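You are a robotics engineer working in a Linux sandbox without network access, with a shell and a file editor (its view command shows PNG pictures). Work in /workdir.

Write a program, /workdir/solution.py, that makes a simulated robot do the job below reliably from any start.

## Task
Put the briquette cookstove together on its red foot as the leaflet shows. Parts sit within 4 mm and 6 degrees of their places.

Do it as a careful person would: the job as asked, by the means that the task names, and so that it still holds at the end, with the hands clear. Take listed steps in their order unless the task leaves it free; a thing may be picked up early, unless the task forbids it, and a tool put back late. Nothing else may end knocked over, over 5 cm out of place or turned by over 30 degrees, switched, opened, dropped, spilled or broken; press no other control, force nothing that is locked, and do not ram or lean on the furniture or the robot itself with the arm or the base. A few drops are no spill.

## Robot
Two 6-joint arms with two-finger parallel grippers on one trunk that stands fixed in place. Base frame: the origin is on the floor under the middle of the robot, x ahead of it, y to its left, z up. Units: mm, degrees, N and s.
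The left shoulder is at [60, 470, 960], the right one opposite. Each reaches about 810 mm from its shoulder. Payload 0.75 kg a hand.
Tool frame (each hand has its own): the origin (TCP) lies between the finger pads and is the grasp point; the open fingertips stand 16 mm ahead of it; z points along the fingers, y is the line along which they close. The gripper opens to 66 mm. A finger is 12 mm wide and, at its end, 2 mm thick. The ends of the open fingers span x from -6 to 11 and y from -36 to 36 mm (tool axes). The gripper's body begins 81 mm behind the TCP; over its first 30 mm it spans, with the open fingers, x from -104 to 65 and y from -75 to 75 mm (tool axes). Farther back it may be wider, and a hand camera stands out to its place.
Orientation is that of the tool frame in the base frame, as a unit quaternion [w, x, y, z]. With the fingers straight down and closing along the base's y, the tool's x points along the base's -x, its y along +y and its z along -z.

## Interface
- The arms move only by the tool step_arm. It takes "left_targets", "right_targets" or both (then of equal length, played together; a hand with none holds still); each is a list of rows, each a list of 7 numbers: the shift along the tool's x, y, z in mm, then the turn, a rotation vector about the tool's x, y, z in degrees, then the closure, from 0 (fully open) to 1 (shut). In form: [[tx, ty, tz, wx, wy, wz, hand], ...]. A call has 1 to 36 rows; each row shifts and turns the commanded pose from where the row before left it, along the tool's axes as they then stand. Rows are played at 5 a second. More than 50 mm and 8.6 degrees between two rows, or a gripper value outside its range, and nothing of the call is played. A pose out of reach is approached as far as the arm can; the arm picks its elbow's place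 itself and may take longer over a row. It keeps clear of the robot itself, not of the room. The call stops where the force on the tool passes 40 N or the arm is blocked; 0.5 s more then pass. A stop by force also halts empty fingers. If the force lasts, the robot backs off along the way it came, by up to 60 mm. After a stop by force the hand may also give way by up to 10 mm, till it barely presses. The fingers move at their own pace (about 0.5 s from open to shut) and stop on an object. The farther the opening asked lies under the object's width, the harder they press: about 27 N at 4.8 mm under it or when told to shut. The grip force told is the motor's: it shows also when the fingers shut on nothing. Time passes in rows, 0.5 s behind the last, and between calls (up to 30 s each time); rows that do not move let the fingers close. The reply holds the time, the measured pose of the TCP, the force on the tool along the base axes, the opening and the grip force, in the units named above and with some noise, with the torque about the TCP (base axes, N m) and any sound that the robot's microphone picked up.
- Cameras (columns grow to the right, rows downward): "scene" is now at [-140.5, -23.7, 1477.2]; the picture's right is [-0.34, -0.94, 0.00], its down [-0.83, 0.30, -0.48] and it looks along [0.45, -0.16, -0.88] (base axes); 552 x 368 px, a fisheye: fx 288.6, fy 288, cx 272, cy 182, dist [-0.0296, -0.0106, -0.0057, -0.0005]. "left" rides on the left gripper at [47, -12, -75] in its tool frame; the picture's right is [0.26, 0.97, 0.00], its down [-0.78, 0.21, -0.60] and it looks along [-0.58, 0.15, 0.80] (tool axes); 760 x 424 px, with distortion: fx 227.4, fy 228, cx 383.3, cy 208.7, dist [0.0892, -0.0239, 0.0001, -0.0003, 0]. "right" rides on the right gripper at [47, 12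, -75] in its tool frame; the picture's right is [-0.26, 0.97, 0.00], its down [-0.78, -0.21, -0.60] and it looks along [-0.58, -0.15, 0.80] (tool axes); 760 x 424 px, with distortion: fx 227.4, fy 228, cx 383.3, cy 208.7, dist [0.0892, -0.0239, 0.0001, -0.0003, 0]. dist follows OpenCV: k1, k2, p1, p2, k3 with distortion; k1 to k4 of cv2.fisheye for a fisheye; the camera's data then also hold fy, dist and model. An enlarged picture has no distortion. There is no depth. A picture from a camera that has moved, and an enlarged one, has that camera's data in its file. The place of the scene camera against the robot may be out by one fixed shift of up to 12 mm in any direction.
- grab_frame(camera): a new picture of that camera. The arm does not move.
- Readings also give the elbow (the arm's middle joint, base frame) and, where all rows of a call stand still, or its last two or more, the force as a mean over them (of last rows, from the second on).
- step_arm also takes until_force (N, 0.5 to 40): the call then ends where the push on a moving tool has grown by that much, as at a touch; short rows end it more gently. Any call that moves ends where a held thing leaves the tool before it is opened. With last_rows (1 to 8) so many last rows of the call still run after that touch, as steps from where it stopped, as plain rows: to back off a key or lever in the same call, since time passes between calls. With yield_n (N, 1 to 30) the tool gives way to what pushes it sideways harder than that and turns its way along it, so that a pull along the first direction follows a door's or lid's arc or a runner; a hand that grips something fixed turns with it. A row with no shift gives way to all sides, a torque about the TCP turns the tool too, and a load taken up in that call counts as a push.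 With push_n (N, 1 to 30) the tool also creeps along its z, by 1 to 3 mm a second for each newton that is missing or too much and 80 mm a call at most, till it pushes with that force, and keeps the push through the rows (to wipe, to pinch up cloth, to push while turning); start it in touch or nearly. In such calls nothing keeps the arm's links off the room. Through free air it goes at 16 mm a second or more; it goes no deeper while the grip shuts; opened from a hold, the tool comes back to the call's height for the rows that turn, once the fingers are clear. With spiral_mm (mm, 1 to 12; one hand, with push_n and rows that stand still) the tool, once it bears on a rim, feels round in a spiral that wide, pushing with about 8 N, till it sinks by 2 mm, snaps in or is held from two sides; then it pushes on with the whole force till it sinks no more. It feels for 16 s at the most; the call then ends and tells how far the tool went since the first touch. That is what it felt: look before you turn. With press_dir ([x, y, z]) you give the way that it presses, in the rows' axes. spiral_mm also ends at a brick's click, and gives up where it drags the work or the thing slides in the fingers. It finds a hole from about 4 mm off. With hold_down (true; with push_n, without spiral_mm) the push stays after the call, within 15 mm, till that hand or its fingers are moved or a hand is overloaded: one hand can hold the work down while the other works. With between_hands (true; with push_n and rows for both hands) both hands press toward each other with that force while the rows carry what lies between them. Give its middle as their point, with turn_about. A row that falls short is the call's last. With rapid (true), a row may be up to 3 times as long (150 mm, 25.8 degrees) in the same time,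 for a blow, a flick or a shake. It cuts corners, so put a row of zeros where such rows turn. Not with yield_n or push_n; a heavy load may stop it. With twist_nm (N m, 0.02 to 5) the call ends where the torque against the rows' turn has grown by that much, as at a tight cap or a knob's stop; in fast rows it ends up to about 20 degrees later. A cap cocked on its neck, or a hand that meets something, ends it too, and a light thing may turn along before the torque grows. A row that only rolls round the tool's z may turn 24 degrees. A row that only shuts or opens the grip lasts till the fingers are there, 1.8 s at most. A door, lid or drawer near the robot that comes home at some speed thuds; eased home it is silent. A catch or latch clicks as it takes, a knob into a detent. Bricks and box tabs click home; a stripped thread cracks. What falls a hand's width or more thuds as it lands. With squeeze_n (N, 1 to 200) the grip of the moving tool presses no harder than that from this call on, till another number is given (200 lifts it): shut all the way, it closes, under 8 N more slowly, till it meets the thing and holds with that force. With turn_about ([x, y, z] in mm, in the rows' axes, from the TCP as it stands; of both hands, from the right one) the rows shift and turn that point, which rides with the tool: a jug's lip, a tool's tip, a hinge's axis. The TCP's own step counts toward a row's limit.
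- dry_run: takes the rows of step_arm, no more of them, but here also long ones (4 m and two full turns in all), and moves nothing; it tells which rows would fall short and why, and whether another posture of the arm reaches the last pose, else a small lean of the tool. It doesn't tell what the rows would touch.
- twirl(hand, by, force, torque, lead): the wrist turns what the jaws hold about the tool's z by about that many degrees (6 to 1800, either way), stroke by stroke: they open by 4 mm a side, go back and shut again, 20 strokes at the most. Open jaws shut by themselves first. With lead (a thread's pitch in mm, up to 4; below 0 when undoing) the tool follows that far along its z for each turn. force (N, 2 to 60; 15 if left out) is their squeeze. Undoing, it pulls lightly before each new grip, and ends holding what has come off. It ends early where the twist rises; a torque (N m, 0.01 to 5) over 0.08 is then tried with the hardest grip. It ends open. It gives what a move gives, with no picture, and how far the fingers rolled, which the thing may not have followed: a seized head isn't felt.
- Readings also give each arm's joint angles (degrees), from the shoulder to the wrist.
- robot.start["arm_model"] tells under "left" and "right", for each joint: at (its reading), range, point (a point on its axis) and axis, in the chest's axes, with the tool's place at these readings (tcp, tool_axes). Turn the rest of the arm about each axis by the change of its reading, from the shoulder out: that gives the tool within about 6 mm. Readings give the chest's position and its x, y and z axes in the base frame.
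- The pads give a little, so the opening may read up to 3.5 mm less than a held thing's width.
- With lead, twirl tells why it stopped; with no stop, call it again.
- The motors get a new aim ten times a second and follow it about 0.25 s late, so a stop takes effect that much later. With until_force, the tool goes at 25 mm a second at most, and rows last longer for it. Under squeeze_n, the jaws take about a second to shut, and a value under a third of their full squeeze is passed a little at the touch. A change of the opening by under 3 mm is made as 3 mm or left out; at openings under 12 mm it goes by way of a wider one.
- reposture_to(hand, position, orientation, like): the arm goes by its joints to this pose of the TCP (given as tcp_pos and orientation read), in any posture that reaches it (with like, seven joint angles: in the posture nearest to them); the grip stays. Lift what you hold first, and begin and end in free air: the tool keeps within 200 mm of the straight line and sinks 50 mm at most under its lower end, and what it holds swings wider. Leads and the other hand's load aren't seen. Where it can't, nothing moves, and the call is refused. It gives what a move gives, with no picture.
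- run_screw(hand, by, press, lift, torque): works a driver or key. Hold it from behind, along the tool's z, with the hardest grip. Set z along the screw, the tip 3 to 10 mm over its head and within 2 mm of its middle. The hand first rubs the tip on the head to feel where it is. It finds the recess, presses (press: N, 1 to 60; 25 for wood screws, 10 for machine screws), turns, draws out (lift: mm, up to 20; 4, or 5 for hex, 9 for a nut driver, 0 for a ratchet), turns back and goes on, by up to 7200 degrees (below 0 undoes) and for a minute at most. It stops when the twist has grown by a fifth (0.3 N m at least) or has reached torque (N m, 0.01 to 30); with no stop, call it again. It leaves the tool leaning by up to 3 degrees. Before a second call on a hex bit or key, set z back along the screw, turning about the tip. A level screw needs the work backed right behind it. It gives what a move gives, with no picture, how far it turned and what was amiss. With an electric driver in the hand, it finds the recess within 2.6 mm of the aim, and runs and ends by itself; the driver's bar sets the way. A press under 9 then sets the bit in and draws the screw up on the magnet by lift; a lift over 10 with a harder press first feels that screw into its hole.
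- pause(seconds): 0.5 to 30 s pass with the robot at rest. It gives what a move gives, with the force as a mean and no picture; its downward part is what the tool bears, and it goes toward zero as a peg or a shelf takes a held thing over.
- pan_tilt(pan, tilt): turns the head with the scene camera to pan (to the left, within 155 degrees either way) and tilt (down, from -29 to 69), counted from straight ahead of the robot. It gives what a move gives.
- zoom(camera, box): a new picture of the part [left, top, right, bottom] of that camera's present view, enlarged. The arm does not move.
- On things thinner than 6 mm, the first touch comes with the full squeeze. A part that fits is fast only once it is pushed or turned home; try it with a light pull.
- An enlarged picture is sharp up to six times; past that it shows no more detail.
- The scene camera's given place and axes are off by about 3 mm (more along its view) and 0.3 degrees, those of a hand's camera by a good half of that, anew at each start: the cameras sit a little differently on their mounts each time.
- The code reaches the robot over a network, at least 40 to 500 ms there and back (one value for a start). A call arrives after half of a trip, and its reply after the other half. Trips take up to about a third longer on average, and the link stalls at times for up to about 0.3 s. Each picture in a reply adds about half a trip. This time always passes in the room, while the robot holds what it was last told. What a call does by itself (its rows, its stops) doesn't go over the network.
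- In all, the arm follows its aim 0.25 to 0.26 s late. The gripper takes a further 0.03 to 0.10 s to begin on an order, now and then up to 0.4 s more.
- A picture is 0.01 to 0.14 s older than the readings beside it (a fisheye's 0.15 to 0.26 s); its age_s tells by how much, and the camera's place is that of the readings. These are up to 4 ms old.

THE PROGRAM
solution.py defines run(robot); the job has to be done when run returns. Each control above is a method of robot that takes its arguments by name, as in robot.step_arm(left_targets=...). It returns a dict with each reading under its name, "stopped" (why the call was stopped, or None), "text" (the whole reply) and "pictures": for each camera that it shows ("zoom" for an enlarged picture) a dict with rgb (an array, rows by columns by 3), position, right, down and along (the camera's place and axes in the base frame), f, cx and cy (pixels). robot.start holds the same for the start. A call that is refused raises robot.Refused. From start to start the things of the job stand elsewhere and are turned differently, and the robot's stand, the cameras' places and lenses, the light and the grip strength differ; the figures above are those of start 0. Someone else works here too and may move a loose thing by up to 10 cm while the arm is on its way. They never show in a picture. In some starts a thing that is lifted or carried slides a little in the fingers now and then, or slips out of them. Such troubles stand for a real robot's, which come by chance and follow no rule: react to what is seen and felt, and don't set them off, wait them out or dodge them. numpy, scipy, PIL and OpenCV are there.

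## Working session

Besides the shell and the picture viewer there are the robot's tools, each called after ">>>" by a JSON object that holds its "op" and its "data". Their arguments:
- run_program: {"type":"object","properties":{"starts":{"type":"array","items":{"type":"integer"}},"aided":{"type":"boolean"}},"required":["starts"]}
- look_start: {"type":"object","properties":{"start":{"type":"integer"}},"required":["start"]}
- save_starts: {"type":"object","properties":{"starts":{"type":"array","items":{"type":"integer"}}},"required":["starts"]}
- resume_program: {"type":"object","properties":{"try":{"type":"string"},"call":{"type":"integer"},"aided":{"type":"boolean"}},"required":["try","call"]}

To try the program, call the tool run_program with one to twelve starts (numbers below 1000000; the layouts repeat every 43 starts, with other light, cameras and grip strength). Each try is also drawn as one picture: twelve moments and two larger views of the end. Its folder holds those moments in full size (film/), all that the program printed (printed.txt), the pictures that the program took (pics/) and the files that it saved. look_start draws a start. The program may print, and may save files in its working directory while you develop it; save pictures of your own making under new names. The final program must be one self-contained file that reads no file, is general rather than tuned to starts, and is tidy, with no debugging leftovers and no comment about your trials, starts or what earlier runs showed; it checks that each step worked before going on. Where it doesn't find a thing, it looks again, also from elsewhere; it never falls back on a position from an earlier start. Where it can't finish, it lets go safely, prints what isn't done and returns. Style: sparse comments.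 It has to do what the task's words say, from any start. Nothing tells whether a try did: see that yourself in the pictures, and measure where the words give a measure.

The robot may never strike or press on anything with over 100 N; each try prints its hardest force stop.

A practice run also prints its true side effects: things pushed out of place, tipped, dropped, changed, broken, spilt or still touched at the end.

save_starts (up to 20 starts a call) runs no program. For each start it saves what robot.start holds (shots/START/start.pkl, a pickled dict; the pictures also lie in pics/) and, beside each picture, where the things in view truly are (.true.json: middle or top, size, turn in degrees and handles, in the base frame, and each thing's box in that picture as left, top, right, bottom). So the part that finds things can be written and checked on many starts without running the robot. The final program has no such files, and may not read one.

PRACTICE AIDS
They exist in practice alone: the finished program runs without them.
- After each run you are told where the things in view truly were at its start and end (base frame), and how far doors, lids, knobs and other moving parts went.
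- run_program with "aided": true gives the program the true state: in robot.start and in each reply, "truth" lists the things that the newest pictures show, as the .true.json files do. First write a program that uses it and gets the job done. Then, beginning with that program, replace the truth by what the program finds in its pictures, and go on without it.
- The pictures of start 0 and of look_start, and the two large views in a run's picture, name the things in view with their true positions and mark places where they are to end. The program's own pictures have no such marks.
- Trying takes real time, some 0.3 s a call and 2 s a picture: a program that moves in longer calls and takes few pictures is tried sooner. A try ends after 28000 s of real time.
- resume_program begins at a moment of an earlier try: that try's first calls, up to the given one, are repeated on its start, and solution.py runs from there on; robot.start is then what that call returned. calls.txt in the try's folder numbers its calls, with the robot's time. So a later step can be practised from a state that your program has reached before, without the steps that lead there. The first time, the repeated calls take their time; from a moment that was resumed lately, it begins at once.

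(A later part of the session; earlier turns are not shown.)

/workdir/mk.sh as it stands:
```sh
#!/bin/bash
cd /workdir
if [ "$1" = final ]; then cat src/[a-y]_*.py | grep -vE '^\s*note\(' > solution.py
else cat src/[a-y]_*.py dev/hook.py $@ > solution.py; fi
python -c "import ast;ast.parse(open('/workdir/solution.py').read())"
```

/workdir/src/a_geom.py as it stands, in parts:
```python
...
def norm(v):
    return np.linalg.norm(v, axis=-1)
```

>>> {"op": "run_program", "data": {"starts": [42,85,128,171,116,117,118,119]}}

```text
start 42: the program ran to its end; ended at 911 s after 636 calls; force stops 0; side effects: none; picture: runs/045_start42/film.png
truly, at the start (base frame, mm): stove foot middle [562.0, -150.0, 756.0], turned 103.0 degrees; ash cup middle [441.0, 133.0, 751.0], turned 87.0 degrees; pillar middle [606.0, 288.0, 778.0], turned -105.0 degrees; pillar middle [594.0, 241.0, 778.0], turned -105.0 degrees; pillar middle [581.0, 195.0, 778.0], turned -105.0 degrees; grate middle [563.0, 67.0, 749.0], turned 76.0 degrees; clay liner middle [720.0, 290.0, 776.0], turned -83.0 degrees; stove jacket middle [772.0, -286.0, 790.0], turned 72.0 degrees; top ring middle [660.0, -451.0, 755.0], turned 153.0 degrees; pot rest middle [532.0, -355.0, 770.0], turned -124.0 degrees; slotted holder middle [505.0, -395.0, 751.0], turned -124.0 degrees
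truly, at the end (base frame, mm): stove foot middle [506.0, -14.0, 756.0], turned 135.0 degrees; ash cup middle [506.0, -15.0, 765.0], turned 132.0 degrees; pillar middle [564.0, -29.0, 786.0], turned -72.0 degrees; pillar middle [490.0, 44.0, 786.0], turned -122.0 degrees; pillar middle [463.0, -56.0, 786.0], turned -164.0 degrees; grate middle [515.0, -16.0, 815.0], turned -105.0 degrees; clay liner middle [505.0, -15.0, 847.0], turned -112.0 degrees; stove jacket middle [506.0, -14.0, 861.0], turned 68.0 degrees; top ring middle [507.0, -15.0, 918.0], turned -105.0 degrees; pot rest middle [479.0, -43.0, 936.0], turned -45.0 degrees; pot rest middle [545.0, -26.0, 936.0], turned -105.0 degrees; pot rest middle [497.0, 23.0, 936.0], turned -165.0 degrees; slotted holder middle [506.0, -396.0, 751.0], turned -123.0 degrees
The stove is assembled.

start 85: the program ran to its end; ended at 945 s after 620 calls; force stops 0; side effects: none; picture: runs/045_start85/film.png
truly, at the start (base frame, mm): stove foot middle [562.0, -150.0, 756.0], turned 103.0 degrees; ash cup middle [441.0, 133.0, 751.0], turned 87.0 degrees; grate middle [563.0, 67.0, 749.0], turned 76.0 degrees; clay liner middle [720.0, 290.0, 776.0], turned -83.0 degrees; stove jacket middle [772.0, -286.0, 790.0], turned 72.0 degrees; top ring middle [660.0, -451.0, 755.0], turned 153.0 degrees; pot rest middle [532.0, -355.0, 770.0], turned -124.0 degrees; pot rest middle [478.0, -435.0, 770.0], turned -124.0 degrees
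truly, at the end (base frame, mm): stove foot middle [496.0, -31.0, 756.0], turned 137.0 degrees; ash cup middle [496.0, -31.0, 765.0], turned 133.0 degrees; pillar middle [478.0, 27.0, 786.0], turned -133.0 degrees; pillar middle [454.0, -75.0, 786.0], turned 166.0 degrees; pillar middle [554.0, -44.0, 786.0], turned 166.0 degrees; grate middle [505.0, -33.0, 815.0], turned -103.0 degrees; clay liner middle [496.0, -31.0, 847.0], turned -112.0 degrees; stove jacket middle [497.0, -30.0, 861.0], turned 58.0 degrees; top ring middle [497.0, -29.0, 918.0], turned 138.0 degrees; pot rest middle [536.0, -37.0, 936.0], turned -102.0 degrees; pot rest middle [485.0, 9.0, 936.0], turned -162.0 degrees; pot rest middle [470.0, -58.0, 936.0], turned -42.0 degrees; slotted holder middle [503.0, -397.0, 751.0], turned -124.0 degrees
Setback at the ring: the ring is not seen where it should be.
The stove is assembled.

start 128: the program ran to its end; ended at 867 s after 645 calls; force stops 0; side effects: none; picture: runs/045_start128/film.png
truly, at the start (base frame, mm): stove foot middle [562.0, -150.0, 756.0], turned 103.0 degrees; ash cup middle [441.0, 133.0, 751.0], turned 87.0 degrees; pillar middle [606.0, 288.0, 778.0], turned -105.0 degrees; pillar middle [594.0, 241.0, 778.0], turned -105.0 degrees; pillar middle [581.0, 195.0, 778.0], turned -105.0 degrees; grate middle [563.0, 67.0, 749.0], turned 76.0 degrees; clay liner middle [720.0, 290.0, 776.0], turned -83.0 degrees; stove jacket middle [772.0, -286.0, 790.0], turned 72.0 degrees; top ring middle [660.0, -451.0, 755.0], turned 153.0 degrees; pot rest middle [532.0, -355.0, 770.0], turned -124.0 degrees; pot rest middle [478.0, -435.0, 770.0], turned -124.0 degrees; pillar block middle [594.0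, 241.0, 753.0], turned -105.0 degrees
truly, at the end (base frame, mm): stove foot middle [496.0, -15.0, 756.0], turned 135.0 degrees; ash cup middle [495.0, -15.0, 765.0], turned 131.0 degrees; pillar middle [454.0, -57.0, 786.0], turned 180.0 degrees; pillar middle [554.0, -31.0, 786.0], turned -167.0 degrees; grate middle [506.0, -18.0, 815.0], turned -105.0 degrees; clay liner middle [496.0, -15.0, 847.0], turned -113.0 degrees; stove jacket middle [496.0, -16.0, 861.0], turned 70.0 degrees; top ring middle [496.0, -17.0, 918.0], turned -106.0 degrees; pot rest middle [486.0, 22.0, 936.0], turned -166.0 degrees; pot rest middle [535.0, -28.0, 936.0], turned -105.0 degrees; pot rest middle [467.0, -45.0, 936.0], turned -46.0 degrees; slotted holder middle [506.0, -396.0, 751.0], turned -125.0 degrees
The stove is assembled.

start 171: the program ran to its end; ended at 1047 s after 606 calls; force stops 0; side effects: none; picture: runs/045_start171/film.png
truly, at the start (base frame, mm): stove foot middle [562.0, -150.0, 756.0], turned 103.0 degrees; ash cup middle [441.0, 133.0, 751.0], turned 87.0 degrees; pillar middle [606.0, 288.0, 778.0], turned -105.0 degrees; pillar middle [594.0, 241.0, 778.0], turned -105.0 degrees; pillar middle [581.0, 195.0, 778.0], turned -105.0 degrees; grate middle [563.0, 67.0, 749.0], turned 76.0 degrees; clay liner middle [720.0, 290.0, 776.0], turned -83.0 degrees; stove jacket middle [772.0, -286.0, 790.0], turned 72.0 degrees; top ring middle [660.0, -451.0, 755.0], turned 153.0 degrees; pot rest middle [532.0, -355.0, 770.0], turned -124.0 degrees; pillar block middle [594.0, 241.0, 753.0], turned -105.0 degrees; slotted holder middle [505.0, -395.0, 751.0], turned -124.0 degrees
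truly, at the end (base frame, mm): stove foot middle [505.0, -23.0, 756.0], turned 127.0 degrees; ash cup middle [504.0, -24.0, 765.0], turned 125.0 degrees; pillar middle [560.0, -46.0, 786.0], turned -52.0 degrees; pillar middle [497.0, 37.0, 786.0], turned -114.0 degrees; pillar middle [457.0, -59.0, 786.0], turned -157.0 degrees; grate middle [514.0, -27.0, 815.0], turned -113.0 degrees; clay liner middle [504.0, -23.0, 847.0], turned -121.0 degrees; stove jacket middle [506.0, -23.0, 861.0], turned 63.0 degrees; top ring middle [506.0, -23.0, 918.0], turned -113.0 degrees; pot rest middle [543.0, -38.0, 936.0], turned -113.0 degrees; pot rest middle [501.0, 17.0, 936.0], turned -173.0 degrees; pot rest middle [474.0, -47.0, 936.0], turned -54.0 degrees; slotted holder middle [506.0, -395.0, 751.0], turned -125.0 degrees
Setback at the foot: the foot has been moved.
The stove is assembled.

start 116: the program ran to its end; ended at 883 s after 619 calls; force stops 0; side effects: none; picture: runs/045_start116/film.png
truly, at the start (base frame, mm): stove foot middle [499.0, 5.0, 756.0], turned -101.0 degrees; ash cup middle [322.0, 48.0, 751.0], turned -61.0 degrees; pillar middle [373.0, 397.0, 778.0], turned -97.0 degrees; pillar middle [368.0, 349.0, 778.0], turned -97.0 degrees; pillar middle [363.0, 301.0, 778.0], turned -97.0 degrees; grate middle [512.0, 190.0, 749.0], turned 97.0 degrees; clay liner middle [520.0, 320.0, 776.0], turned -82.0 degrees; stove jacket middle [311.0, -86.0, 790.0], turned -13.0 degrees; top ring middle [480.0, -373.0, 755.0], turned 155.0 degrees; pot rest middle [275.0, -228.0, 770.0], turned -68.0 degrees; pot rest middle [293.0, -272.0, 770.0], turned -68.0 degrees; pot rest middle [311.0, -317.0, 770.0], turned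 -68.0 degrees; pillar block middle [368.0, 349.0, 753.0], turned -97.0 degrees; slotted holder middle [293.0, -272.0, 751.0], turned -68.0 degrees
truly, at the end (base frame, mm): stove foot middle [414.0, -14.0, 756.0], turned -99.0 degrees; ash cup middle [415.0, -13.0, 765.0], turned -130.0 degrees; grate middle [411.0, -5.0, 815.0], turned 21.0 degrees; clay liner middle [415.0, -14.0, 847.0], turned -166.0 degrees; stove jacket middle [414.0, -14.0, 861.0], turned -68.0 degrees; top ring middle [414.0, -13.0, 918.0], turned 141.0 degrees; pot rest middle [400.0, 24.0, 936.0], turned -159.0 degrees; pot rest middle [453.0, -20.0, 936.0], turned -99.0 degrees; pot rest middle [388.0, -44.0, 936.0], turned -39.0 degrees; pillar block middle [371.0, 349.0, 753.0], turned -95.0 degrees; slotted holder middle [293.0, -273.0, 751.0], turned -68.0 degrees
Setback at the foot: the foot is not seen where it should be.
The stove is assembled.

start 117: the program ran to its end; ended at 804 s after 578 calls; force stops 0; side effects: none; picture: runs/045_start117/film.png
truly, at the start (base frame, mm): stove foot middle [512.0, 62.0, 756.0], turned -111.0 degrees; ash cup middle [283.0, 235.0, 751.0], turned 75.0 degrees; pillar middle [286.0, 444.0, 778.0], turned -88.0 degrees; pillar middle [287.0, 396.0, 778.0], turned -88.0 degrees; pillar middle [289.0, 348.0, 778.0], turned -88.0 degrees; grate middle [525.0, 256.0, 749.0], turned -177.0 degrees; clay liner middle [402.0, 426.0, 776.0], turned -96.0 degrees; stove jacket middle [417.0, -157.0, 790.0], turned -76.0 degrees; top ring middle [572.0, -306.0, 755.0], turned -129.0 degrees; pot rest middle [276.0, -101.0, 770.0], turned -76.0 degrees; pot rest middle [288.0, -148.0, 770.0], turned -76.0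 degrees; pot rest middle [300.0, -194.0, 770.0], turned -76.0 degrees; pillar block middle [287.0, 396.0, 753.0], turned -88.0 degrees; slotted holder middle [288.0, -148.0, 751.0], turned -76.0 degrees
truly, at the end (base frame, mm): stove foot middle [400.0, 0.0, 756.0], turned -117.0 degrees; grate middle [392.0, -5.0, 815.0], turned 123.0 degrees; stove jacket middle [400.0, -1.0, 861.0], turned -105.0 degrees; top ring middle [401.0, -1.0, 918.0], turned -118.0 degrees; pot rest middle [436.0, -20.0, 936.0], turned -117.0 degrees; pot rest middle [399.0, 38.0, 936.0], turned 2.0 degrees; pot rest middle [367.0, -23.0, 936.0], turned -58.0 degrees; pillar block middle [289.0, 396.0, 753.0], turned -87.0 degrees
The stove is assembled.

start 118: the program ran to its end; ended at 868 s after 554 calls; force stops 0; side effects: none; picture: runs/045_start118/film.png
truly, at the start (base frame, mm): stove foot middle [488.0, -4.0, 756.0], turned -91.0 degrees; ash cup middle [295.0, 270.0, 751.0], turned -85.0 degrees; pillar middle [409.0, 286.0, 778.0], turned -71.0 degrees; pillar middle [425.0, 241.0, 778.0], turned -71.0 degrees; pillar middle [440.0, 195.0, 778.0], turned -71.0 degrees; grate middle [576.0, 250.0, 749.0], turned -22.0 degrees; clay liner middle [441.0, 419.0, 776.0], turned 107.0 degrees; stove jacket middle [575.0, -194.0, 790.0], turned 100.0 degrees; top ring middle [660.0, -382.0, 755.0], turned 95.0 degrees; pot rest middle [402.0, -139.0, 770.0], turned -80.0 degrees; pot rest middle [411.0, -187.0, 770.0], turned -80.0 degrees; pot rest middle [419.0, -234.0, 770.0], turned -80.0 degrees; pillar block middle [425.0, 241.0, 753.0], turned -71.0 degrees; slotted holder middle [411.0, -187.0, 751.0], turned -80.0 degrees
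truly, at the end (base frame, mm): stove foot middle [413.0, -8.0, 756.0], turned -125.0 degrees; ash cup middle [411.0, -8.0, 765.0], turned -15.0 degrees; pillar middle [418.0, 52.0, 786.0], turned -96.0 degrees; pillar middle [358.0, -33.0, 786.0], turned -79.0 degrees; pillar middle [462.0, -43.0, 786.0], turned -35.0 degrees; grate middle [421.0, -14.0, 815.0], turned -125.0 degrees; stove jacket middle [414.0, -9.0, 861.0], turned 153.0 degrees; top ring middle [413.0, -9.0, 918.0], turned 115.0 degrees; pot rest middle [417.0, 30.0, 936.0], turned -5.0 degrees; pot rest middle [446.0, -33.0, 936.0], turned -125.0 degrees; pot rest middle [377.0, -26.0, 936.0], turned -66.0 degrees
The stove is assembled.

start 119: the program ran to its end; ended at 736 s after 565 calls; force stops 0; side effects: none; picture: runs/045_start119/film.png
truly, at the start (base frame, mm): stove foot middle [526.0, -6.0, 756.0], turned -18.0 degrees; ash cup middle [305.0, 136.0, 751.0], turned -29.0 degrees; pillar middle [360.0, 404.0, 778.0], turned -76.0 degrees; pillar middle [371.0, 357.0, 778.0], turned -76.0 degrees; pillar middle [383.0, 311.0, 778.0], turned -76.0 degrees; grate middle [555.0, 186.0, 749.0], turned 14.0 degrees; clay liner middle [581.0, 365.0, 776.0], turned -58.0 degrees; stove jacket middle [488.0, -203.0, 790.0], turned -175.0 degrees; top ring middle [582.0, -421.0, 755.0], turned -11.0 degrees; pot rest middle [348.0, -146.0, 770.0], turned -92.0 degrees; pot rest middle [346.0, -194.0, 770.0], turned -92.0 degrees; pot rest middle [345.0, -242.0, 770.0], turned -92.0 degrees; pillar block middle [371.0, 357.0, 753.0], turned -76.0 degrees; slotted holder middle [346.0, -194.0, 751.0], turned -92.0 degrees
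truly, at the end (base frame, mm): stove foot middle [420.0, -19.0, 756.0], turned -26.0 degrees; ash cup middle [419.0, -19.0, 765.0], turned -85.0 degrees; pillar middle [447.0, 35.0, 786.0], turned -10.0 degrees; pillar middle [454.0, -69.0, 786.0], turned -43.0 degrees; grate middle [425.0, -10.0, 815.0], turned -26.0 degrees; clay liner middle [420.0, -18.0, 847.0], turned -144.0 degrees; stove jacket middle [421.0, -20.0, 861.0], turned 158.0 degrees; top ring middle [420.0, -20.0, 918.0], turned 94.0 degrees; pot rest middle [437.0, 16.0, 936.0], turned -27.0 degrees; pot rest middle [442.0, -53.0, 936.0], turned -145.0 degrees; pot rest middle [380.0, -22.0, 936.0], turned -86.0 degrees; pillar block middle [371.0, 358.0, 753.0], turned -77.0 degrees
The stove is assembled.
```

```bash
cd /workdir && ./mk.sh final && cp solution.py bak/final_046.py && python dev/unused.py; grep -nE "note|traceback|open\(|pickle|truth|time\." solution.py; wc solution.py; sed -n 1,130p solution.py; grep -nE '^\s*#' solution.py | wc -l
```

```text
unused top ['run']
Shape unused methods []
Node unused methods []
Belief unused methods []
View unused methods []
Trace unused methods []
Fit unused methods []
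TableMap unused methods []
Trouble unused methods []
Unseen unused methods []
Arm unused methods []
Bench unused methods []
Fitter unused methods []
Job unused methods []
unused attrs set()
2015:        """Lets go of what was not lifted, notes a part that has left the fingers, and raises one that is still held."""
  2117  12663 102862 solution.py
"""Assembles the ring briquette cookstove.

Parts are located by fitting their edges in the cameras' pictures, in one filter that also learns the arms' errors.
The foot is slid to where both arms reach it; then each part is lined up under two cameras, lowered in and checked.
"""
from collections import Counter, namedtuple
from contextlib import suppress
from itertools import chain, product

import cv2
import numpy as np
from scipy.linalg import eigh
from scipy.spatial import ConvexHull
from scipy.spatial.transform import Rotation

TABLE = 740.0
UP = np.array([0.0, 0.0, 1.0])


# ---------------------------------------------------------------- geometry

def rotvec(v):
    return cv2.Rodrigues(np.asarray(v, float).reshape(3, 1))[0]


def turn_of(R):
    return Rotation.from_matrix(R).as_rotvec()


def rot_z(deg):
    c, s = np.cos(np.radians(deg)), np.sin(np.radians(deg))
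    return np.array([[c, -s, 0], [s, c, 0], [0, 0, 1.0]])


def rot_y(deg):
    c, s = np.cos(np.radians(deg)), np.sin(np.radians(deg))
    return np.array([[c, 0, s], [0, 1.0, 0], [-s, 0, c]])


def pose(R=None, p=(0, 0, 0)):
    T = np.eye(4)
    T[:3, 3] = p
    if R is not None:
        T[:3, :3] = R
    return T


def flat(x, y, z, yaw=0.0):
    return pose(rot_z(yaw), (x, y, z))


def inv(T):
    return pose(T[:3, :3].T, -T[:3, :3].T @ T[:3, 3])


def screw(d):
    return pose(rotvec(np.radians(d[3:])), d[:3])


def unscrew(T):
    return np.r_[T[:3, 3], np.degrees(turn_of(T[:3, :3]))]


def adjoint(T):
    R = T[:3, :3]
    return np.block([[R, np.radians(np.cross(T[:3, 3], R.T).T)], [np.zeros((3, 3)), R]])


def apply(T, P):
    return np.asarray(P, float) @ T[:3, :3].T + T[:3, 3]


def shifted(T, d):
    return pose(T[:3, :3], T[:3, 3] + d)


def yaw_of(T):
    return np.degrees(np.arctan2(T[1, 0] - T[0, 1], T[0, 0] + T[1, 1]))


def lean_of(T):
    return np.degrees(np.arccos(np.clip(T[2, 2], -1, 1)))


def bearing(d):
    return np.degrees(np.arctan2(d[1], d[0]))


def polar(r, deg, z=0.0):
    return np.array([r * np.cos(np.radians(deg)), r * np.sin(np.radians(deg)), z])


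def wrap(deg, period=360.0):
    return (deg + period / 2) % period - period / 2


def unit(v):
    return v / (np.linalg.norm(v, axis=-1, keepdims=True) + 1e-12)


def norm(v):
    return np.linalg.norm(v, axis=-1)


# ---------------------------------------------------------------- shapes of the parts

BARE, BLACK, RED, WOOD, CLAY, BRASS, STEEL, PAPER, ROBOT = range(9)
# Brightness, red over green and green over blue of each material, as logarithms against the table's.
TINT = np.array([[0, 0, 0], [-1.2, -0.07, -0.2], [-0.85, 0.55, -0.15], [-0.4, 0.2, 0.25], [-0.1, 0.2, 0.08],
                 [-0.5, 0.2, 0.6], [-0.15, -0.03, -0.1], [0.15, -0.05, -0.18], [-1.4, -0.07, -0.2]])
CHANNELS = np.array([1.0, 1.6, 1.3])


class Shape:
    """Solids (tubes along z, convex blocks) with the edges that a camera can see on them. Rough ones have a margin."""

    def __init__(self, material, margin=0.0):
        self.material, self.margin = material, margin
        self.tubes, self.blocks, self.rings, self.lines, self.walls = [], [], [], [], []
        self.corners, self.bore = np.zeros((0, 3)), 0

    def tube(self, outer, inner, z0, z1, at=(0, 0), material=None, rings=None, wall=True):
        self.tubes.append((at[0], at[1], outer, inner, z0, z1, self.material if material is None else material))
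        self.bore = max(self.bore, inner * (not any(at)))
        if rings is None:
            rings = [(outer, z0), (outer, z1)] + ([(inner, z1)] if inner else [])
        self.rings += [(at[0], at[1], r, z) for r, z in rings]
        if wall:
            self.walls.append((at[0], at[1], outer, z0, z1))
        return self.enclose([polar(outer * 1.05, a, z) + [at[0], at[1], 0] for a in range(0, 360, 30) for z in (z0, z1)])
26
```

View /workdir/runs/045_start42/film.png

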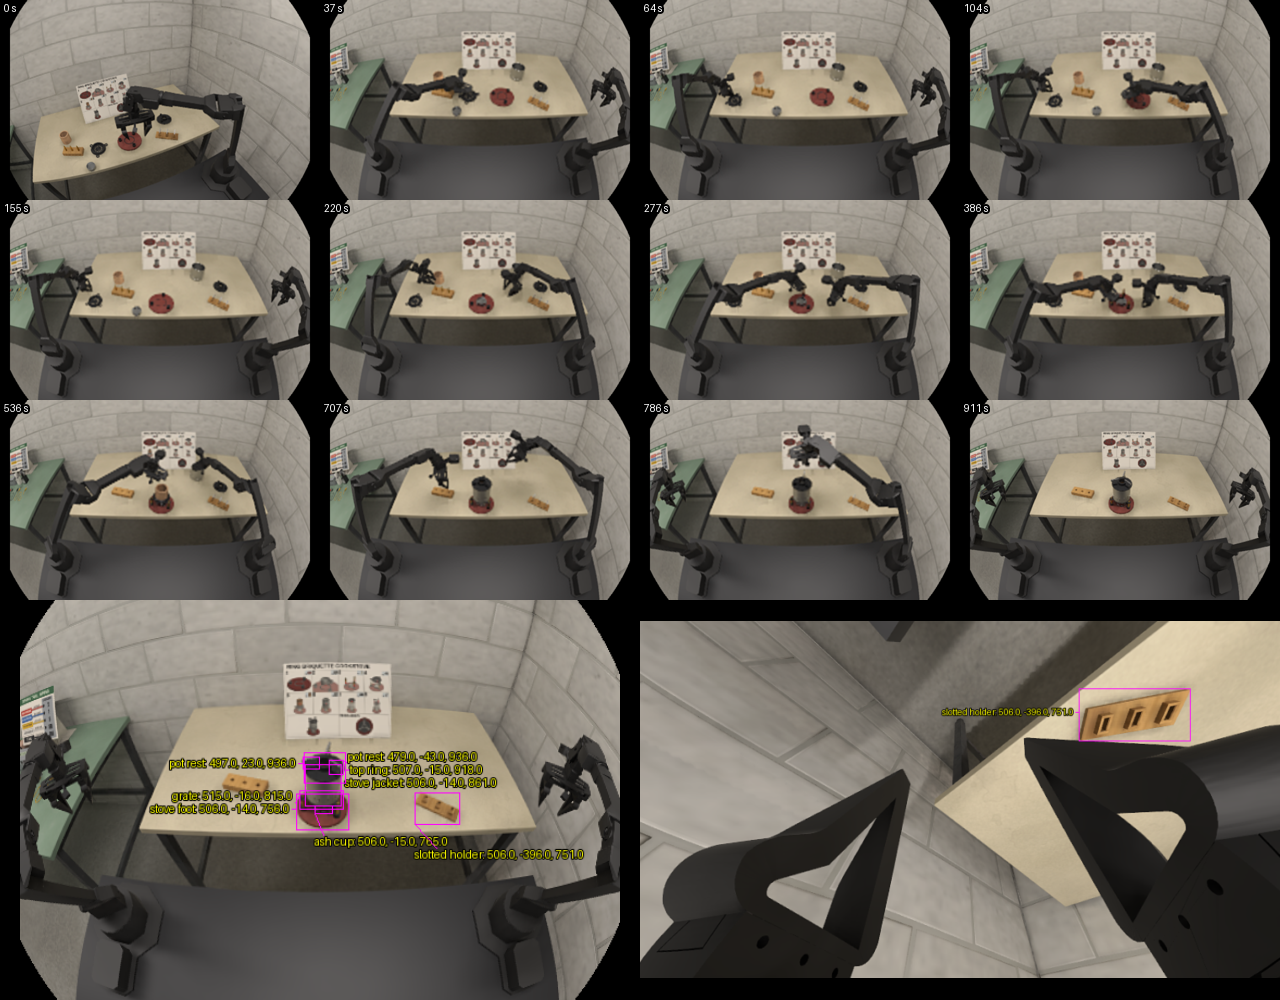

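>>> {"op": "run_program", "data": {"starts": [214,120,121,122,123,124,125,126,127,131,132,133]}}

```text
start 214: the program ran to its end; ended at 969 s after 671 calls; force stops 0; side effects: none; picture: runs/046_start214/film.png
truly, at the start (base frame, mm): stove foot middle [562.0, -150.0, 756.0], turned 103.0 degrees; ash cup middle [441.0, 133.0, 751.0], turned 87.0 degrees; pillar middle [606.0, 288.0, 778.0], turned -105.0 degrees; pillar middle [594.0, 241.0, 778.0], turned -105.0 degrees; pillar middle [581.0, 195.0, 778.0], turned -105.0 degrees; grate middle [563.0, 67.0, 749.0], turned 76.0 degrees; clay liner middle [720.0, 290.0, 776.0], turned -83.0 degrees; stove jacket middle [772.0, -286.0, 790.0], turned 72.0 degrees; top ring middle [660.0, -451.0, 755.0], turned 153.0 degrees; pot rest middle [532.0, -355.0, 770.0], turned -124.0 degrees; pot rest middle [505.0, -395.0, 770.0], turned -124.0 degrees; pot rest middle [478.0, -435.0, 770.0], turned -124.0 degrees; slotted holder middle [505.0, -395.0, 751.0], turned -124.0 degrees; pillar block middle [594.0, 241.0, 753.0], turned -105.0 degrees
truly, at the end (base frame, mm): stove foot middle [500.0, -25.0, 756.0], turned 137.0 degrees; ash cup middle [500.0, -26.0, 765.0], turned 125.0 degrees; pillar middle [483.0, 32.0, 786.0], turned -134.0 degrees; pillar middle [458.0, -69.0, 786.0], turned -179.0 degrees; grate middle [497.0, -16.0, 815.0], turned 17.0 degrees; clay liner middle [500.0, -26.0, 847.0], turned -110.0 degrees; stove jacket middle [501.0, -25.0, 861.0], turned 56.0 degrees; top ring middle [501.0, -25.0, 918.0], turned -103.0 degrees; pot rest middle [541.0, -34.0, 936.0], turned -104.0 degrees; pot rest middle [490.0, 14.0, 936.0], turned -163.0 degrees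; pot rest middle [474.0, -54.0, 936.0], turned -43.0 degrees; slotted holder middle [505.0, -396.0, 751.0], turned -125.0 degrees
Setback at the grate: the grate is not seen where it should be.
Setback at the ring: the ring does not sit right.
The stove is assembled.

start 120: the program ran to its end; ended at 1050 s after 598 calls; force stops 0; side effects: none; picture: runs/046_start120/film.png
truly, at the start (base frame, mm): stove foot middle [621.0, -78.0, 756.0], turned -78.0 degrees; ash cup middle [393.0, 309.0, 751.0], turned 82.0 degrees; pillar middle [475.0, 338.0, 778.0], turned -90.0 degrees; pillar middle [475.0, 290.0, 778.0], turned -90.0 degrees; pillar middle [475.0, 242.0, 778.0], turned -90.0 degrees; grate middle [606.0, 167.0, 749.0], turned 38.0 degrees; clay liner middle [636.0, 385.0, 776.0], turned 136.0 degrees; stove jacket middle [674.0, -297.0, 790.0], turned -107.0 degrees; top ring middle [612.0, -451.0, 755.0], turned -109.0 degrees; pot rest middle [491.0, -298.0, 770.0], turned -97.0 degrees; pot rest middle [485.0, -346.0, 770.0], turned -97.0 degrees; pot rest middle [479.0, -394.0, 770.0], turned -97.0 degrees; slotted holder middle [485.0, -346.0, 751.0], turned -97.0 degrees; pillar block middle [475.0, 290.0, 753.0], turned -90.0 degrees
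truly, at the end (base frame, mm): stove foot middle [448.0, -25.0, 756.0], turned -24.0 degrees; ash cup middle [449.0, -26.0, 765.0], turned -16.0 degrees; pillar middle [388.0, -32.0, 786.0], turned -129.0 degrees; pillar middle [472.0, 30.0, 786.0], turned -161.0 degrees; pillar middle [484.0, -73.0, 786.0], turned -175.0 degrees; grate middle [452.0, -16.0, 815.0], turned -24.0 degrees; clay liner middle [449.0, -25.0, 847.0], turned 113.0 degrees; stove jacket middle [448.0, -24.0, 861.0], turned -70.0 degrees; top ring middle [448.0, -24.0, 918.0], turned -23.0 degrees; pot rest middle [464.0, 13.0, 936.0], turned -23.0 degrees; pot rest middle [473.0, -56.0, 936.0], turned -143.0 degrees; pot rest middle [409.0, -28.0, 936.0], turned -84.0 degrees; slotted holder middle [483.0, -346.0, 751.0], turned -96.0 degrees
The stove is assembled.

start 121: the program ran to its end; ended at 971 s after 617 calls; force stops 0; side effects: none; picture: runs/046_start121/film.png
truly, at the start (base frame, mm): stove foot middle [409.0, -92.0, 756.0], turned -101.0 degrees; ash cup middle [584.0, -6.0, 751.0], turned 163.0 degrees; pillar middle [385.0, 176.0, 778.0], turned -68.0 degrees; pillar middle [403.0, 131.0, 778.0], turned -68.0 degrees; pillar middle [421.0, 87.0, 778.0], turned -68.0 degrees; grate middle [661.0, 227.0, 749.0], turned -59.0 degrees; clay liner middle [436.0, 318.0, 776.0], turned 166.0 degrees; stove jacket middle [624.0, -240.0, 790.0], turned 151.0 degrees; top ring middle [512.0, -477.0, 755.0], turned -164.0 degrees; pot rest middle [456.0, -246.0, 770.0], turned -78.0 degrees; pot rest middle [466.0, -293.0, 770.0], turned -78.0 degrees; pot rest middle [476.0, -340.0, 770.0], turned -78.0 degrees; pillar block middle [403.0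, 131.0, 753.0], turned -68.0 degrees; slotted holder middle [466.0, -293.0, 751.0], turned -78.0 degrees
truly, at the end (base frame, mm): stove foot middle [379.0, -50.0, 756.0], turned -87.0 degrees; ash cup middle [379.0, -49.0, 765.0], turned 120.0 degrees; pillar middle [347.0, 1.0, 786.0], turned -72.0 degrees; pillar middle [439.0, -47.0, 786.0], turned -27.0 degrees; pillar middle [352.0, -103.0, 786.0], turned -44.0 degrees; grate middle [389.0, -49.0, 815.0], turned -87.0 degrees; clay liner middle [380.0, -49.0, 847.0], turned 105.0 degrees; stove jacket middle [379.0, -49.0, 861.0], turned -163.0 degrees; top ring middle [379.0, -48.0, 918.0], turned -88.0 degrees; pot rest middle [420.0, -46.0, 936.0], turned -88.0 degrees; pot rest middle [358.0, -14.0, 936.0], turned 32.0 degrees; pot rest middle [361.0, -83.0, 936.0], turned -28.0 degrees
Setback at the liner: the left arm was stopped in row 8 (left hand): the held thing left the tool.
The stove is assembled.

start 122: the program ran to its end; ended at 839 s after 565 calls; force stops 0; side effects: none; picture: runs/046_start122/film.png
truly, at the start (base frame, mm): stove foot middle [458.0, -74.0, 756.0], turned -89.0 degrees; ash cup middle [442.0, 97.0, 751.0], turned 160.0 degrees; pillar middle [327.0, 351.0, 778.0], turned -66.0 degrees; pillar middle [347.0, 307.0, 778.0], turned -66.0 degrees; pillar middle [366.0, 263.0, 778.0], turned -66.0 degrees; grate middle [580.0, 102.0, 749.0], turned 14.0 degrees; clay liner middle [464.0, 271.0, 776.0], turned 90.0 degrees; stove jacket middle [480.0, -289.0, 790.0], turned 81.0 degrees; top ring middle [569.0, -445.0, 755.0], turned 15.0 degrees; pot rest middle [356.0, -255.0, 770.0], turned -112.0 degrees; pot rest middle [338.0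, -300.0, 770.0], turned -112.0 degrees; pot rest middle [320.0, -344.0, 770.0], turned -112.0 degrees; pillar block middle [347.0, 307.0, 753.0], turned -66.0 degrees; slotted holder middle [338.0, -300.0, 751.0], turned -112.0 degrees
truly, at the end (base frame, mm): stove foot middle [390.0, -28.0, 756.0], turned -76.0 degrees; ash cup middle [389.0, -29.0, 765.0], turned 160.0 degrees; grate middle [384.0, -22.0, 815.0], turned 44.0 degrees; stove jacket middle [391.0, -28.0, 861.0], turned 66.0 degrees; top ring middle [392.0, -29.0, 918.0], turned 45.0 degrees; pot rest middle [431.0, -18.0, 936.0], turned -75.0 degrees; pot rest middle [363.0, -1.0, 936.0], turned -135.0 degrees; pot rest middle [382.0, -68.0, 936.0], turned -15.0 degrees; pillar block middle [346.0, 307.0, 753.0], turned -66.0 degrees; slotted holder middle [338.0, -301.0, 751.0], turned -112.0 degrees
The stove is assembled.

start 123: the program ran to its end; ended at 1083 s after 615 calls; force stops 0; side effects: none; picture: runs/046_start123/film.png
truly, at the start (base frame, mm): stove foot middle [381.0, -158.0, 756.0], turned -164.0 degrees; ash cup middle [565.0, -167.0, 751.0], turned -59.0 degrees; pillar middle [335.0, 195.0, 778.0], turned -66.0 degrees; pillar middle [355.0, 151.0, 778.0], turned -66.0 degrees; pillar middle [375.0, 108.0, 778.0], turned -66.0 degrees; grate middle [527.0, 79.0, 749.0], turned -73.0 degrees; clay liner middle [406.0, 287.0, 776.0], turned 5.0 degrees; stove jacket middle [543.0, -334.0, 790.0], turned 8.0 degrees; top ring middle [501.0, -484.0, 755.0], turned 170.0 degrees; pot rest middle [317.0, -399.0, 770.0], turned -76.0 degrees; pot rest middle [329.0, -445.0, 770.0], turned -76.0 degrees; pot rest middle [340.0, -492.0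, 770.0], turned -76.0 degrees; pillar block middle [355.0, 151.0, 753.0], turned -66.0 degrees; slotted holder middle [329.0, -445.0, 751.0], turned -76.0 degrees; leaflet middle [787.0, -267.0, 873.0], turned -88.0 degrees
truly, at the end (base frame, mm): stove foot middle [352.0, -57.0, 756.0], turned -127.0 degrees; ash cup middle [353.0, -57.0, 765.0], turned -36.0 degrees; pillar middle [359.0, 3.0, 786.0], turned -67.0 degrees; pillar middle [296.0, -80.0, 786.0], turned -98.0 degrees; pillar middle [399.0, -93.0, 786.0], turned -27.0 degrees; grate middle [360.0, -63.0, 815.0], turned -127.0 degrees; clay liner middle [353.0, -58.0, 847.0], turned 30.0 degrees; stove jacket middle [352.0, -56.0, 861.0], turned 46.0 degrees; top ring middle [353.0, -55.0, 918.0], turned -127.0 degrees; pot rest middle [317.0, -72.0, 936.0], turned -67.0 degrees; pot rest middle [385.0, -79.0, 936.0], turned 53.0 degrees; pot rest middle [358.0, -16.0, 936.0], turned -7.0 degrees; slotted holder middle [330.0, -446.0, 751.0], turned -75.0 degrees
The stove is assembled.

start 124: the program ran to its end; ended at 873 s after 639 calls; force stops 0; side effects: none; picture: runs/046_start124/film.png
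truly, at the start (base frame, mm): stove foot middle [588.0, 16.0, 756.0], turned 15.0 degrees; ash cup middle [402.0, 526.0, 751.0], turned -1.0 degrees; pillar middle [487.0, 368.0, 778.0], turned -99.0 degrees; pillar middle [479.0, 321.0, 778.0], turned -99.0 degrees; pillar middle [472.0, 273.0, 778.0], turned -99.0 degrees; grate middle [388.0, 68.0, 749.0], turned 176.0 degrees; clay liner middle [592.0, 227.0, 776.0], turned 173.0 degrees; stove jacket middle [502.0, -174.0, 790.0], turned -12.0 degrees; top ring middle [613.0, -489.0, 755.0], turned 137.0 degrees; pot rest middle [382.0, -215.0, 770.0], turned -92.0 degrees; pot rest middle [381.0, -263.0, 770.0], turned -92.0 degrees; pot rest middle [379.0, -311.0, 770.0], turned -92.0 degrees; pillar block middle [479.0, 321.0, 753.0], turned -99.0 degrees; slotted holder middle [381.0, -263.0, 751.0], turned -92.0 degrees
truly, at the end (base frame, mm): stove foot middle [411.0, -22.0, 756.0], turned -26.0 degrees; grate middle [416.0, -14.0, 815.0], turned -26.0 degrees; clay liner middle [411.0, -23.0, 847.0], turned -167.0 degrees; stove jacket middle [412.0, -22.0, 861.0], turned -71.0 degrees; top ring middle [412.0, -21.0, 918.0], turned -147.0 degrees; pot rest middle [430.0, 14.0, 936.0], turned -27.0 degrees; pot rest middle [434.0, -55.0, 936.0], turned -147.0 degrees; pot rest middle [372.0, -23.0, 936.0], turned -87.0 degrees; pillar block middle [480.0, 321.0, 753.0], turned -99.0 degrees; slotted holder middle [382.0, -260.0, 751.0], turned -92.0 degrees
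The stove is assembled.

start 125: the program ran to its end; ended at 792 s after 656 calls; force stops 0; side effects: none; picture: runs/046_start125/film.png
truly, at the start (base frame, mm): stove foot middle [599.0, -54.0, 756.0], turned 7.0 degrees; ash cup middle [437.0, -49.0, 751.0], turned 118.0 degrees; pillar middle [433.0, 219.0, 778.0], turned -94.0 degrees; pillar middle [429.0, 171.0, 778.0], turned -94.0 degrees; pillar middle [426.0, 123.0, 778.0], turned -94.0 degrees; grate middle [641.0, 145.0, 749.0], turned -173.0 degrees; clay liner middle [454.0, 373.0, 776.0], turned -4.0 degrees; stove jacket middle [658.0, -241.0, 790.0], turned 82.0 degrees; top ring middle [640.0, -412.0, 755.0], turned 103.0 degrees; pot rest middle [507.0, -376.0, 770.0], turned -110.0 degrees; pot rest middle [491.0, -421.0, 770.0], turned -110.0 degrees; pot rest middle [475.0, -466.0, 770.0], turned -110.0 degrees; pillar block middle [429.0, 171.0, 753.0], turned -94.0 degrees; slotted holder middle [491.0, -421.0, 751.0], turned -110.0 degrees
truly, at the end (base frame, mm): stove foot middle [456.0, -24.0, 756.0], turned -45.0 degrees; ash cup middle [455.0, -25.0, 765.0], turned 118.0 degrees; pillar middle [398.0, -9.0, 786.0], turned -120.0 degrees; pillar middle [498.0, 18.0, 786.0], turned -59.0 degrees; grate middle [459.0, -33.0, 815.0], turned -165.0 degrees; stove jacket middle [456.0, -24.0, 861.0], turned 111.0 degrees; top ring middle [455.0, -24.0, 918.0], turned -165.0 degrees; pot rest middle [483.0, 4.0, 936.0], turned -45.0 degrees; pot rest middle [416.0, -14.0, 936.0], turned -105.0 degrees; pot rest middle [465.0, -62.0, 936.0], turned -165.0 degrees; slotted holder middle [490.0, -421.0, 751.0], turned -110.0 degrees
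Setback at the ring: the ring is not seen where it should be.
The stove is assembled.

start 126: the program ran to its end; ended at 829 s after 576 calls; force stops 0; side effects: none; picture: runs/046_start126/film.png
truly, at the start (base frame, mm): stove foot middle [502.0, -55.0, 756.0], turned -85.0 degrees; ash cup middle [664.0, 299.0, 751.0], turned 58.0 degrees; pillar middle [471.0, 343.0, 778.0], turned -122.0 degrees; pillar middle [445.0, 303.0, 778.0], turned -122.0 degrees; pillar middle [420.0, 262.0, 778.0], turned -122.0 degrees; grate middle [629.0, 146.0, 749.0], turned -1.0 degrees; clay liner middle [596.0, 409.0, 776.0], turned 57.0 degrees; stove jacket middle [618.0, -260.0, 790.0], turned 112.0 degrees; top ring middle [608.0, -427.0, 755.0], turned -148.0 degrees; pot rest middle [419.0, -309.0, 770.0], turned -62.0 degrees; pot rest middle [441.0, -352.0, 770.0], turned -62.0 degrees; pot rest middle [464.0, -394.0, 770.0], turned -62.0 degrees; pillar block middle [445.0, 303.0, 753.0], turned -122.0 degrees; slotted holder middle [441.0, -352.0, 751.0], turned -62.0 degrees
truly, at the end (base frame, mm): stove foot middle [448.0, -21.0, 756.0], turned -71.0 degrees; ash cup middle [449.0, -22.0, 765.0], turned 17.0 degrees; grate middle [457.0, -18.0, 815.0], turned -71.0 degrees; clay liner middle [448.0, -22.0, 847.0], turned -15.0 degrees; stove jacket middle [448.0, -21.0, 861.0], turned 130.0 degrees; top ring middle [449.0, -21.0, 918.0], turned -71.0 degrees; pot rest middle [442.0, -61.0, 936.0], turned -11.0 degrees; pot rest middle [419.0, 5.0, 936.0], turned 49.0 degrees; pot rest middle [487.0, -8.0, 936.0], turned 109.0 degrees; slotted holder middle [441.0, -351.0, 751.0], turned -63.0 degrees; pillar block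 middle [446.0, 303.0, 753.0], turned -123.0 degrees
The stove is assembled.

start 127: the program ran to its end; ended at 934 s after 590 calls; force stops 0; side effects: none; picture: runs/046_start127/film.png
truly, at the start (base frame, mm): stove foot middle [414.0, -167.0, 756.0], turned -101.0 degrees; ash cup middle [291.0, 66.0, 751.0], turned -5.0 degrees; pillar middle [414.0, 310.0, 778.0], turned -86.0 degrees; pillar middle [418.0, 262.0, 778.0], turned -86.0 degrees; pillar middle [421.0, 214.0, 778.0], turned -86.0 degrees; grate middle [426.0, 56.0, 749.0], turned -130.0 degrees; clay liner middle [650.0, 215.0, 776.0], turned -148.0 degrees; stove jacket middle [597.0, -200.0, 790.0], turned -84.0 degrees; top ring middle [654.0, -468.0, 755.0], turned -24.0 degrees; pot rest middle [364.0, -366.0, 770.0], turned -89.0 degrees; pot rest middle [365.0, -414.0, 770.0], turned -89.0 degrees; pot rest middle [366.0, -462.0, 770.0], turned -89.0 degrees; slotted holder middle [365.0, -414.0, 751.0], turned -89.0 degrees; pillar block middle [418.0, 262.0, 753.0], turned -86.0 degrees; leaflet middle [793.0, -74.0, 873.0], turned -84.0 degrees
truly, at the end (base frame, mm): stove foot middle [349.0, -77.0, 756.0], turned -96.0 degrees; ash cup middle [349.0, -77.0, 765.0], turned -85.0 degrees; grate middle [359.0, -79.0, 815.0], turned -96.0 degrees; stove jacket middle [348.0, -78.0, 861.0], turned 14.0 degrees; top ring middle [347.0, -78.0, 918.0], turned 24.0 degrees; pot rest middle [330.0, -42.0, 936.0], turned 24.0 degrees; pot rest middle [324.0, -111.0, 936.0], turned -36.0 degrees; pot rest middle [387.0, -82.0, 936.0], turned -96.0 degrees; slotted holder middle [365.0, -414.0, 751.0], turned -88.0 degrees; pillar block middle [417.0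, 263.0, 753.0], turned -86.0 degrees
The stove is assembled.

start 131: the program ran to its end; ended at 886 s after 636 calls; force stops 0; side effects: none; picture: runs/046_start131/film.png
truly, at the start (base frame, mm): stove foot middle [534.0, -18.0, 756.0], turned 93.0 degrees; ash cup middle [385.0, -19.0, 751.0], turned 2.0 degrees; pillar middle [372.0, 343.0, 778.0], turned -66.0 degrees; pillar middle [392.0, 299.0, 778.0], turned -66.0 degrees; pillar middle [412.0, 256.0, 778.0], turned -66.0 degrees; grate middle [559.0, 210.0, 749.0], turned -125.0 degrees; clay liner middle [411.0, 478.0, 776.0], turned -59.0 degrees; stove jacket middle [547.0, -185.0, 790.0], turned -100.0 degrees; top ring middle [658.0, -403.0, 755.0], turned 170.0 degrees; pot rest middle [382.0, -222.0, 770.0], turned -76.0 degrees; pot rest middle [393.0, -268.0, 770.0], turned -76.0 degrees; pot rest middle [405.0, -315.0, 770.0], turned -76.0 degrees; pillar block middle [392.0, 299.0, 753.0], turned -66.0 degrees; slotted holder middle [393.0, -268.0, 751.0], turned -76.0 degrees
truly, at the end (base frame, mm): stove foot middle [412.0, -15.0, 756.0], turned 90.0 degrees; ash cup middle [413.0, -15.0, 765.0], turned -28.0 degrees; pillar middle [442.0, -67.0, 786.0], turned -30.0 degrees; grate middle [417.0, -24.0, 815.0], turned -150.0 degrees; stove jacket middle [413.0, -15.0, 861.0], turned -116.0 degrees; top ring middle [414.0, -16.0, 918.0], turned -151.0 degrees; pot rest middle [435.0, 19.0, 936.0], turned -31.0 degrees; pot rest middle [433.0, -51.0, 936.0], turned -151.0 degrees; pot rest middle [374.0, -15.0, 936.0], turned -91.0 degrees; pillar block middle [392.0, 300.0, 753.0], turned -65.0 degrees; slotted holder middle [396.0, -268.0, 751.0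], turned -77.0 degrees
The stove is assembled.

start 132: the program ran to its end; ended at 900 s after 596 calls; force stops 0; side effects: none; picture: runs/046_start132/film.png
truly, at the start (base frame, mm): stove foot middle [545.0, 59.0, 756.0], turned -102.0 degrees; ash cup middle [289.0, 39.0, 751.0], turned 130.0 degrees; pillar middle [364.0, 476.0, 778.0], turned -86.0 degrees; pillar middle [367.0, 428.0, 778.0], turned -86.0 degrees; pillar middle [370.0, 380.0, 778.0], turned -86.0 degrees; grate middle [503.0, 291.0, 749.0], turned 74.0 degrees; clay liner middle [506.0, 435.0, 776.0], turned -57.0 degrees; stove jacket middle [472.0, -160.0, 790.0], turned 71.0 degrees; top ring middle [493.0, -437.0, 755.0], turned 171.0 degrees; pot rest middle [353.0, -127.0, 770.0], turned -88.0 degrees; pot rest middle [354.0, -175.0, 770.0], turned -88.0 degrees; pot rest middle [356.0, -222.0, 770.0], turned -88.0 degrees; pillar block middle [367.0, 428.0, 753.0], turned -86.0 degrees; slotted holder middle [354.0, -175.0, 751.0], turned -88.0 degrees
truly, at the end (base frame, mm): stove foot middle [409.0, -13.0, 756.0], turned -111.0 degrees; grate middle [408.0, -3.0, 815.0], turned 9.0 degrees; stove jacket middle [410.0, -13.0, 861.0], turned 123.0 degrees; top ring middle [410.0, -14.0, 918.0], turned -111.0 degrees; pot rest middle [404.0, 25.0, 936.0], turned 9.0 degrees; pot rest middle [447.0, -29.0, 936.0], turned -111.0 degrees; pot rest middle [379.0, -40.0, 936.0], turned -51.0 degrees; pillar block middle [365.0, 428.0, 753.0], turned -87.0 degrees
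The stove is assembled.

start 133: the program ran to its end; ended at 1136 s after 640 calls; force stops 0; side effects: none; picture: runs/046_start133/film.png
truly, at the start (base frame, mm): stove foot middle [464.0, -180.0, 756.0], turned 173.0 degrees; ash cup middle [627.0, -168.0, 751.0], turned -47.0 degrees; pillar middle [385.0, 282.0, 778.0], turned -66.0 degrees; pillar middle [405.0, 238.0, 778.0], turned -66.0 degrees; grate middle [612.0, 95.0, 749.0], turned -140.0 degrees; clay liner middle [437.0, -3.0, 776.0], turned 40.0 degrees; stove jacket middle [664.0, -298.0, 790.0], turned -157.0 degrees; top ring middle [540.0, -465.0, 755.0], turned -101.0 degrees; pot rest middle [403.0, -364.0, 770.0], turned -92.0 degrees; pot rest middle [401.0, -412.0, 770.0], turned -92.0 degrees; pot rest middle [399.0, -460.0, 770.0], turned -92.0 degrees; slotted holder middle [401.0, -412.0, 751.0], turned -92.0 degrees; pillar block middle [405.0, 238.0, 753.0], turned -66.0 degrees
truly, at the end (base frame, mm): stove foot middle [404.0, -23.0, 756.0], turned 135.0 degrees; ash cup middle [404.0, -22.0, 765.0], turned -32.0 degrees; pillar middle [388.0, 35.0, 786.0], turned -89.0 degrees; pillar middle [361.0, -66.0, 786.0], turned -134.0 degrees; grate middle [397.0, -30.0, 815.0], turned 135.0 degrees; clay liner middle [404.0, -23.0, 847.0], turned 101.0 degrees; stove jacket middle [405.0, -22.0, 861.0], turned -82.0 degrees; top ring middle [405.0, -22.0, 918.0], turned -104.0 degrees; pot rest middle [395.0, 17.0, 936.0], turned -164.0 degrees; pot rest middle [444.0, -32.0, 936.0], turned -104.0 degrees; pot rest middle [378.0, -50.0, 936.0], turned -45.0 degrees; slotted holder middle [405.0, -413.0, 751.0], turned -94.0 degrees
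The stove is assembled.
```

```bash
cd /workdir && ls runs/046_start132 runs/046_start132/film && ls runs/046_start132/pics | tail -12 && cat runs/046_start121/printed.txt && python - <<'E'
import numpy as np
# true end places as reported: foot(x,y,yaw), centred parts, pillars, grate yaw, ring yaw, rests(x,y,yaw)
D={214:((500,-25,137),[(500,-26),(500,-26),(501,-25),(501,-25)],[(483,32),(458,-69)],17,-103,[(541,-34,-104),(490,14,-163),(474,-54,-43)]),
120:((448,-25,-24),[(449,-26),(449,-25),(448,-24),(448,-24)],[(388,-32),(472,30),(484,-73)],-24,-23,[(464,13,-23),(473,-56,-143),(409,-28,-84)]),
121:((379,-50,-87),[(379,-49),(380,-49),(379,-49),(379,-48)],[(347,1),(439,-47),(352,-103)],-87,-88,[(420,-46,-88),(358,-14,32),(361,-83,-28)]),
122:((390,-28,-76),[(389,-29),(391,-28),(392,-29)],[],44,45,[(431,-18,-75),(363,-1,-135),(382,-68,-15)]),
123:((352,-57,-127),[(353,-57),(353,-58),(352,-56),(353,-55)],[(359,3),(296,-80),(399,-93)],-127,-127,[(317,-72,-67),(385,-79,53),(358,-16,-7)]),
124:((411,-22,-26),[(411,-23),(412,-22),(412,-21)],[],-26,-147,[(430,14,-27),(434,-55,-147),(372,-23,-87)]),
125:((456,-24,-45),[(455,-25),(456,-24),(455,-24)],[(398,-9),(498,18)],-165,-165,[(483,4,-45),(416,-14,-105),(465,-62,-165)]),
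126:((448,-21,-71),[(449,-22),(448,-22),(448,-21),(449,-21)],[],-71,-71,[(442,-61,-11),(419,5,49),(487,-8,109)]),
127:((349,-77,-96),[(349,-77),(348,-78),(347,-78)],[],-96,24,[(330,-42,24),(324,-111,-36),(387,-82,-96)]),
131:((412,-15,90),[(413,-15),(413,-15),(414,-16)],[(442,-67)],-150,-151,[(435,19,-31),(433,-51,-151),(374,-15,-91)]),
132:((409,-13,-111),[(410,-13),(410,-14)],[],9,-111,[(404,25,9),(447,-29,-111),(379,-40,-51)]),
133:((404,-23,135),[(404,-22),(404,-23),(405,-22),(405,-22)],[(388,35),(361,-66)],135,-104,[(395,17,-164),(444,-32,-104),(378,-50,-45)])}
w=lambda a,p:(a+p/2)%p-p/2
for k,((x,y,a),c,p,g,r,rs) in D.items():
    f=np.array([x,y]); P=lambda R:[f+R*np.array([np.cos(np.radians(a+90+t)),np.sin(np.radians(a+90+t))]) for t in (0,120,240)]
    d=lambda pts,R:max([min(np.linalg.norm(np.array(q[:2])-s) for s in P(R)) for q in pts] or [0])
    print(k,'centred %.1f pillars %.1f rests %.1f mm | grate %d ring %d rests %d deg'%(max(np.linalg.norm(np.array(q)-f) for q in c),d(p,60),d(rs,40),abs(w(g-a,120)),abs(w(r-a,120)),max(abs(w(q[2]-a,60)) for q in rs)))
E
```

```text
runs/046_start132:
calls.txt
film
film.png
pics
printed.txt
solution.py

runs/046_start132/film:
00_0s.png
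01_33s.png
02_65s.png
03_91s.png
04_138s.png
05_205s.png
06_290s.png
07_406s.png
08_567s.png
09_662s.png
10_778s.png
11_900s.png
641_zoom.json
641_zoom.png
642_zoom.json
642_zoom.png
643_zoom.json
643_zoom.png
644_zoom.json
644_zoom.png
645_zoom.json
645_zoom.png
646_zoom.json
646_zoom.png
Setback at the liner: the left arm was stopped in row 8 (left hand): the held thing left the tool.
The stove is assembled.
214 centred 1.0 pillars 1.1 rests 2.0 mm | grate 0 ring 0 rests 1 deg
120 centred 1.4 pillars 0.9 rests 2.0 mm | grate 0 ring 1 rests 1 deg
121 centred 2.0 pillars 1.0 rests 2.6 mm | grate 0 ring 1 rests 1 deg
122 centred 2.2 pillars 0.0 rests 3.4 mm | grate 0 ring 1 rests 1 deg
123 centred 2.2 pillars 0.9 rests 2.3 mm | grate 0 ring 0 rests 0 deg
124 centred 1.4 pillars 0.0 rests 2.0 mm | grate 0 ring 1 rests 1 deg
125 centred 1.4 pillars 0.6 rests 1.5 mm | grate 0 ring 0 rests 0 deg
126 centred 1.4 pillars 0.0 rests 1.8 mm | grate 0 ring 0 rests 0 deg
127 centred 2.2 pillars 0.0 rests 3.1 mm | grate 0 ring 0 rests 0 deg
131 centred 2.2 pillars 0.0 rests 3.1 mm | grate 0 ring 1 rests 1 deg
132 centred 1.4 pillars 0.0 rests 2.1 mm | grate 0 ring 0 rests 0 deg
133 centred 1.4 pillars 0.8 rests 2.6 mm | grate 0 ring 1 rests 1 deg
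```

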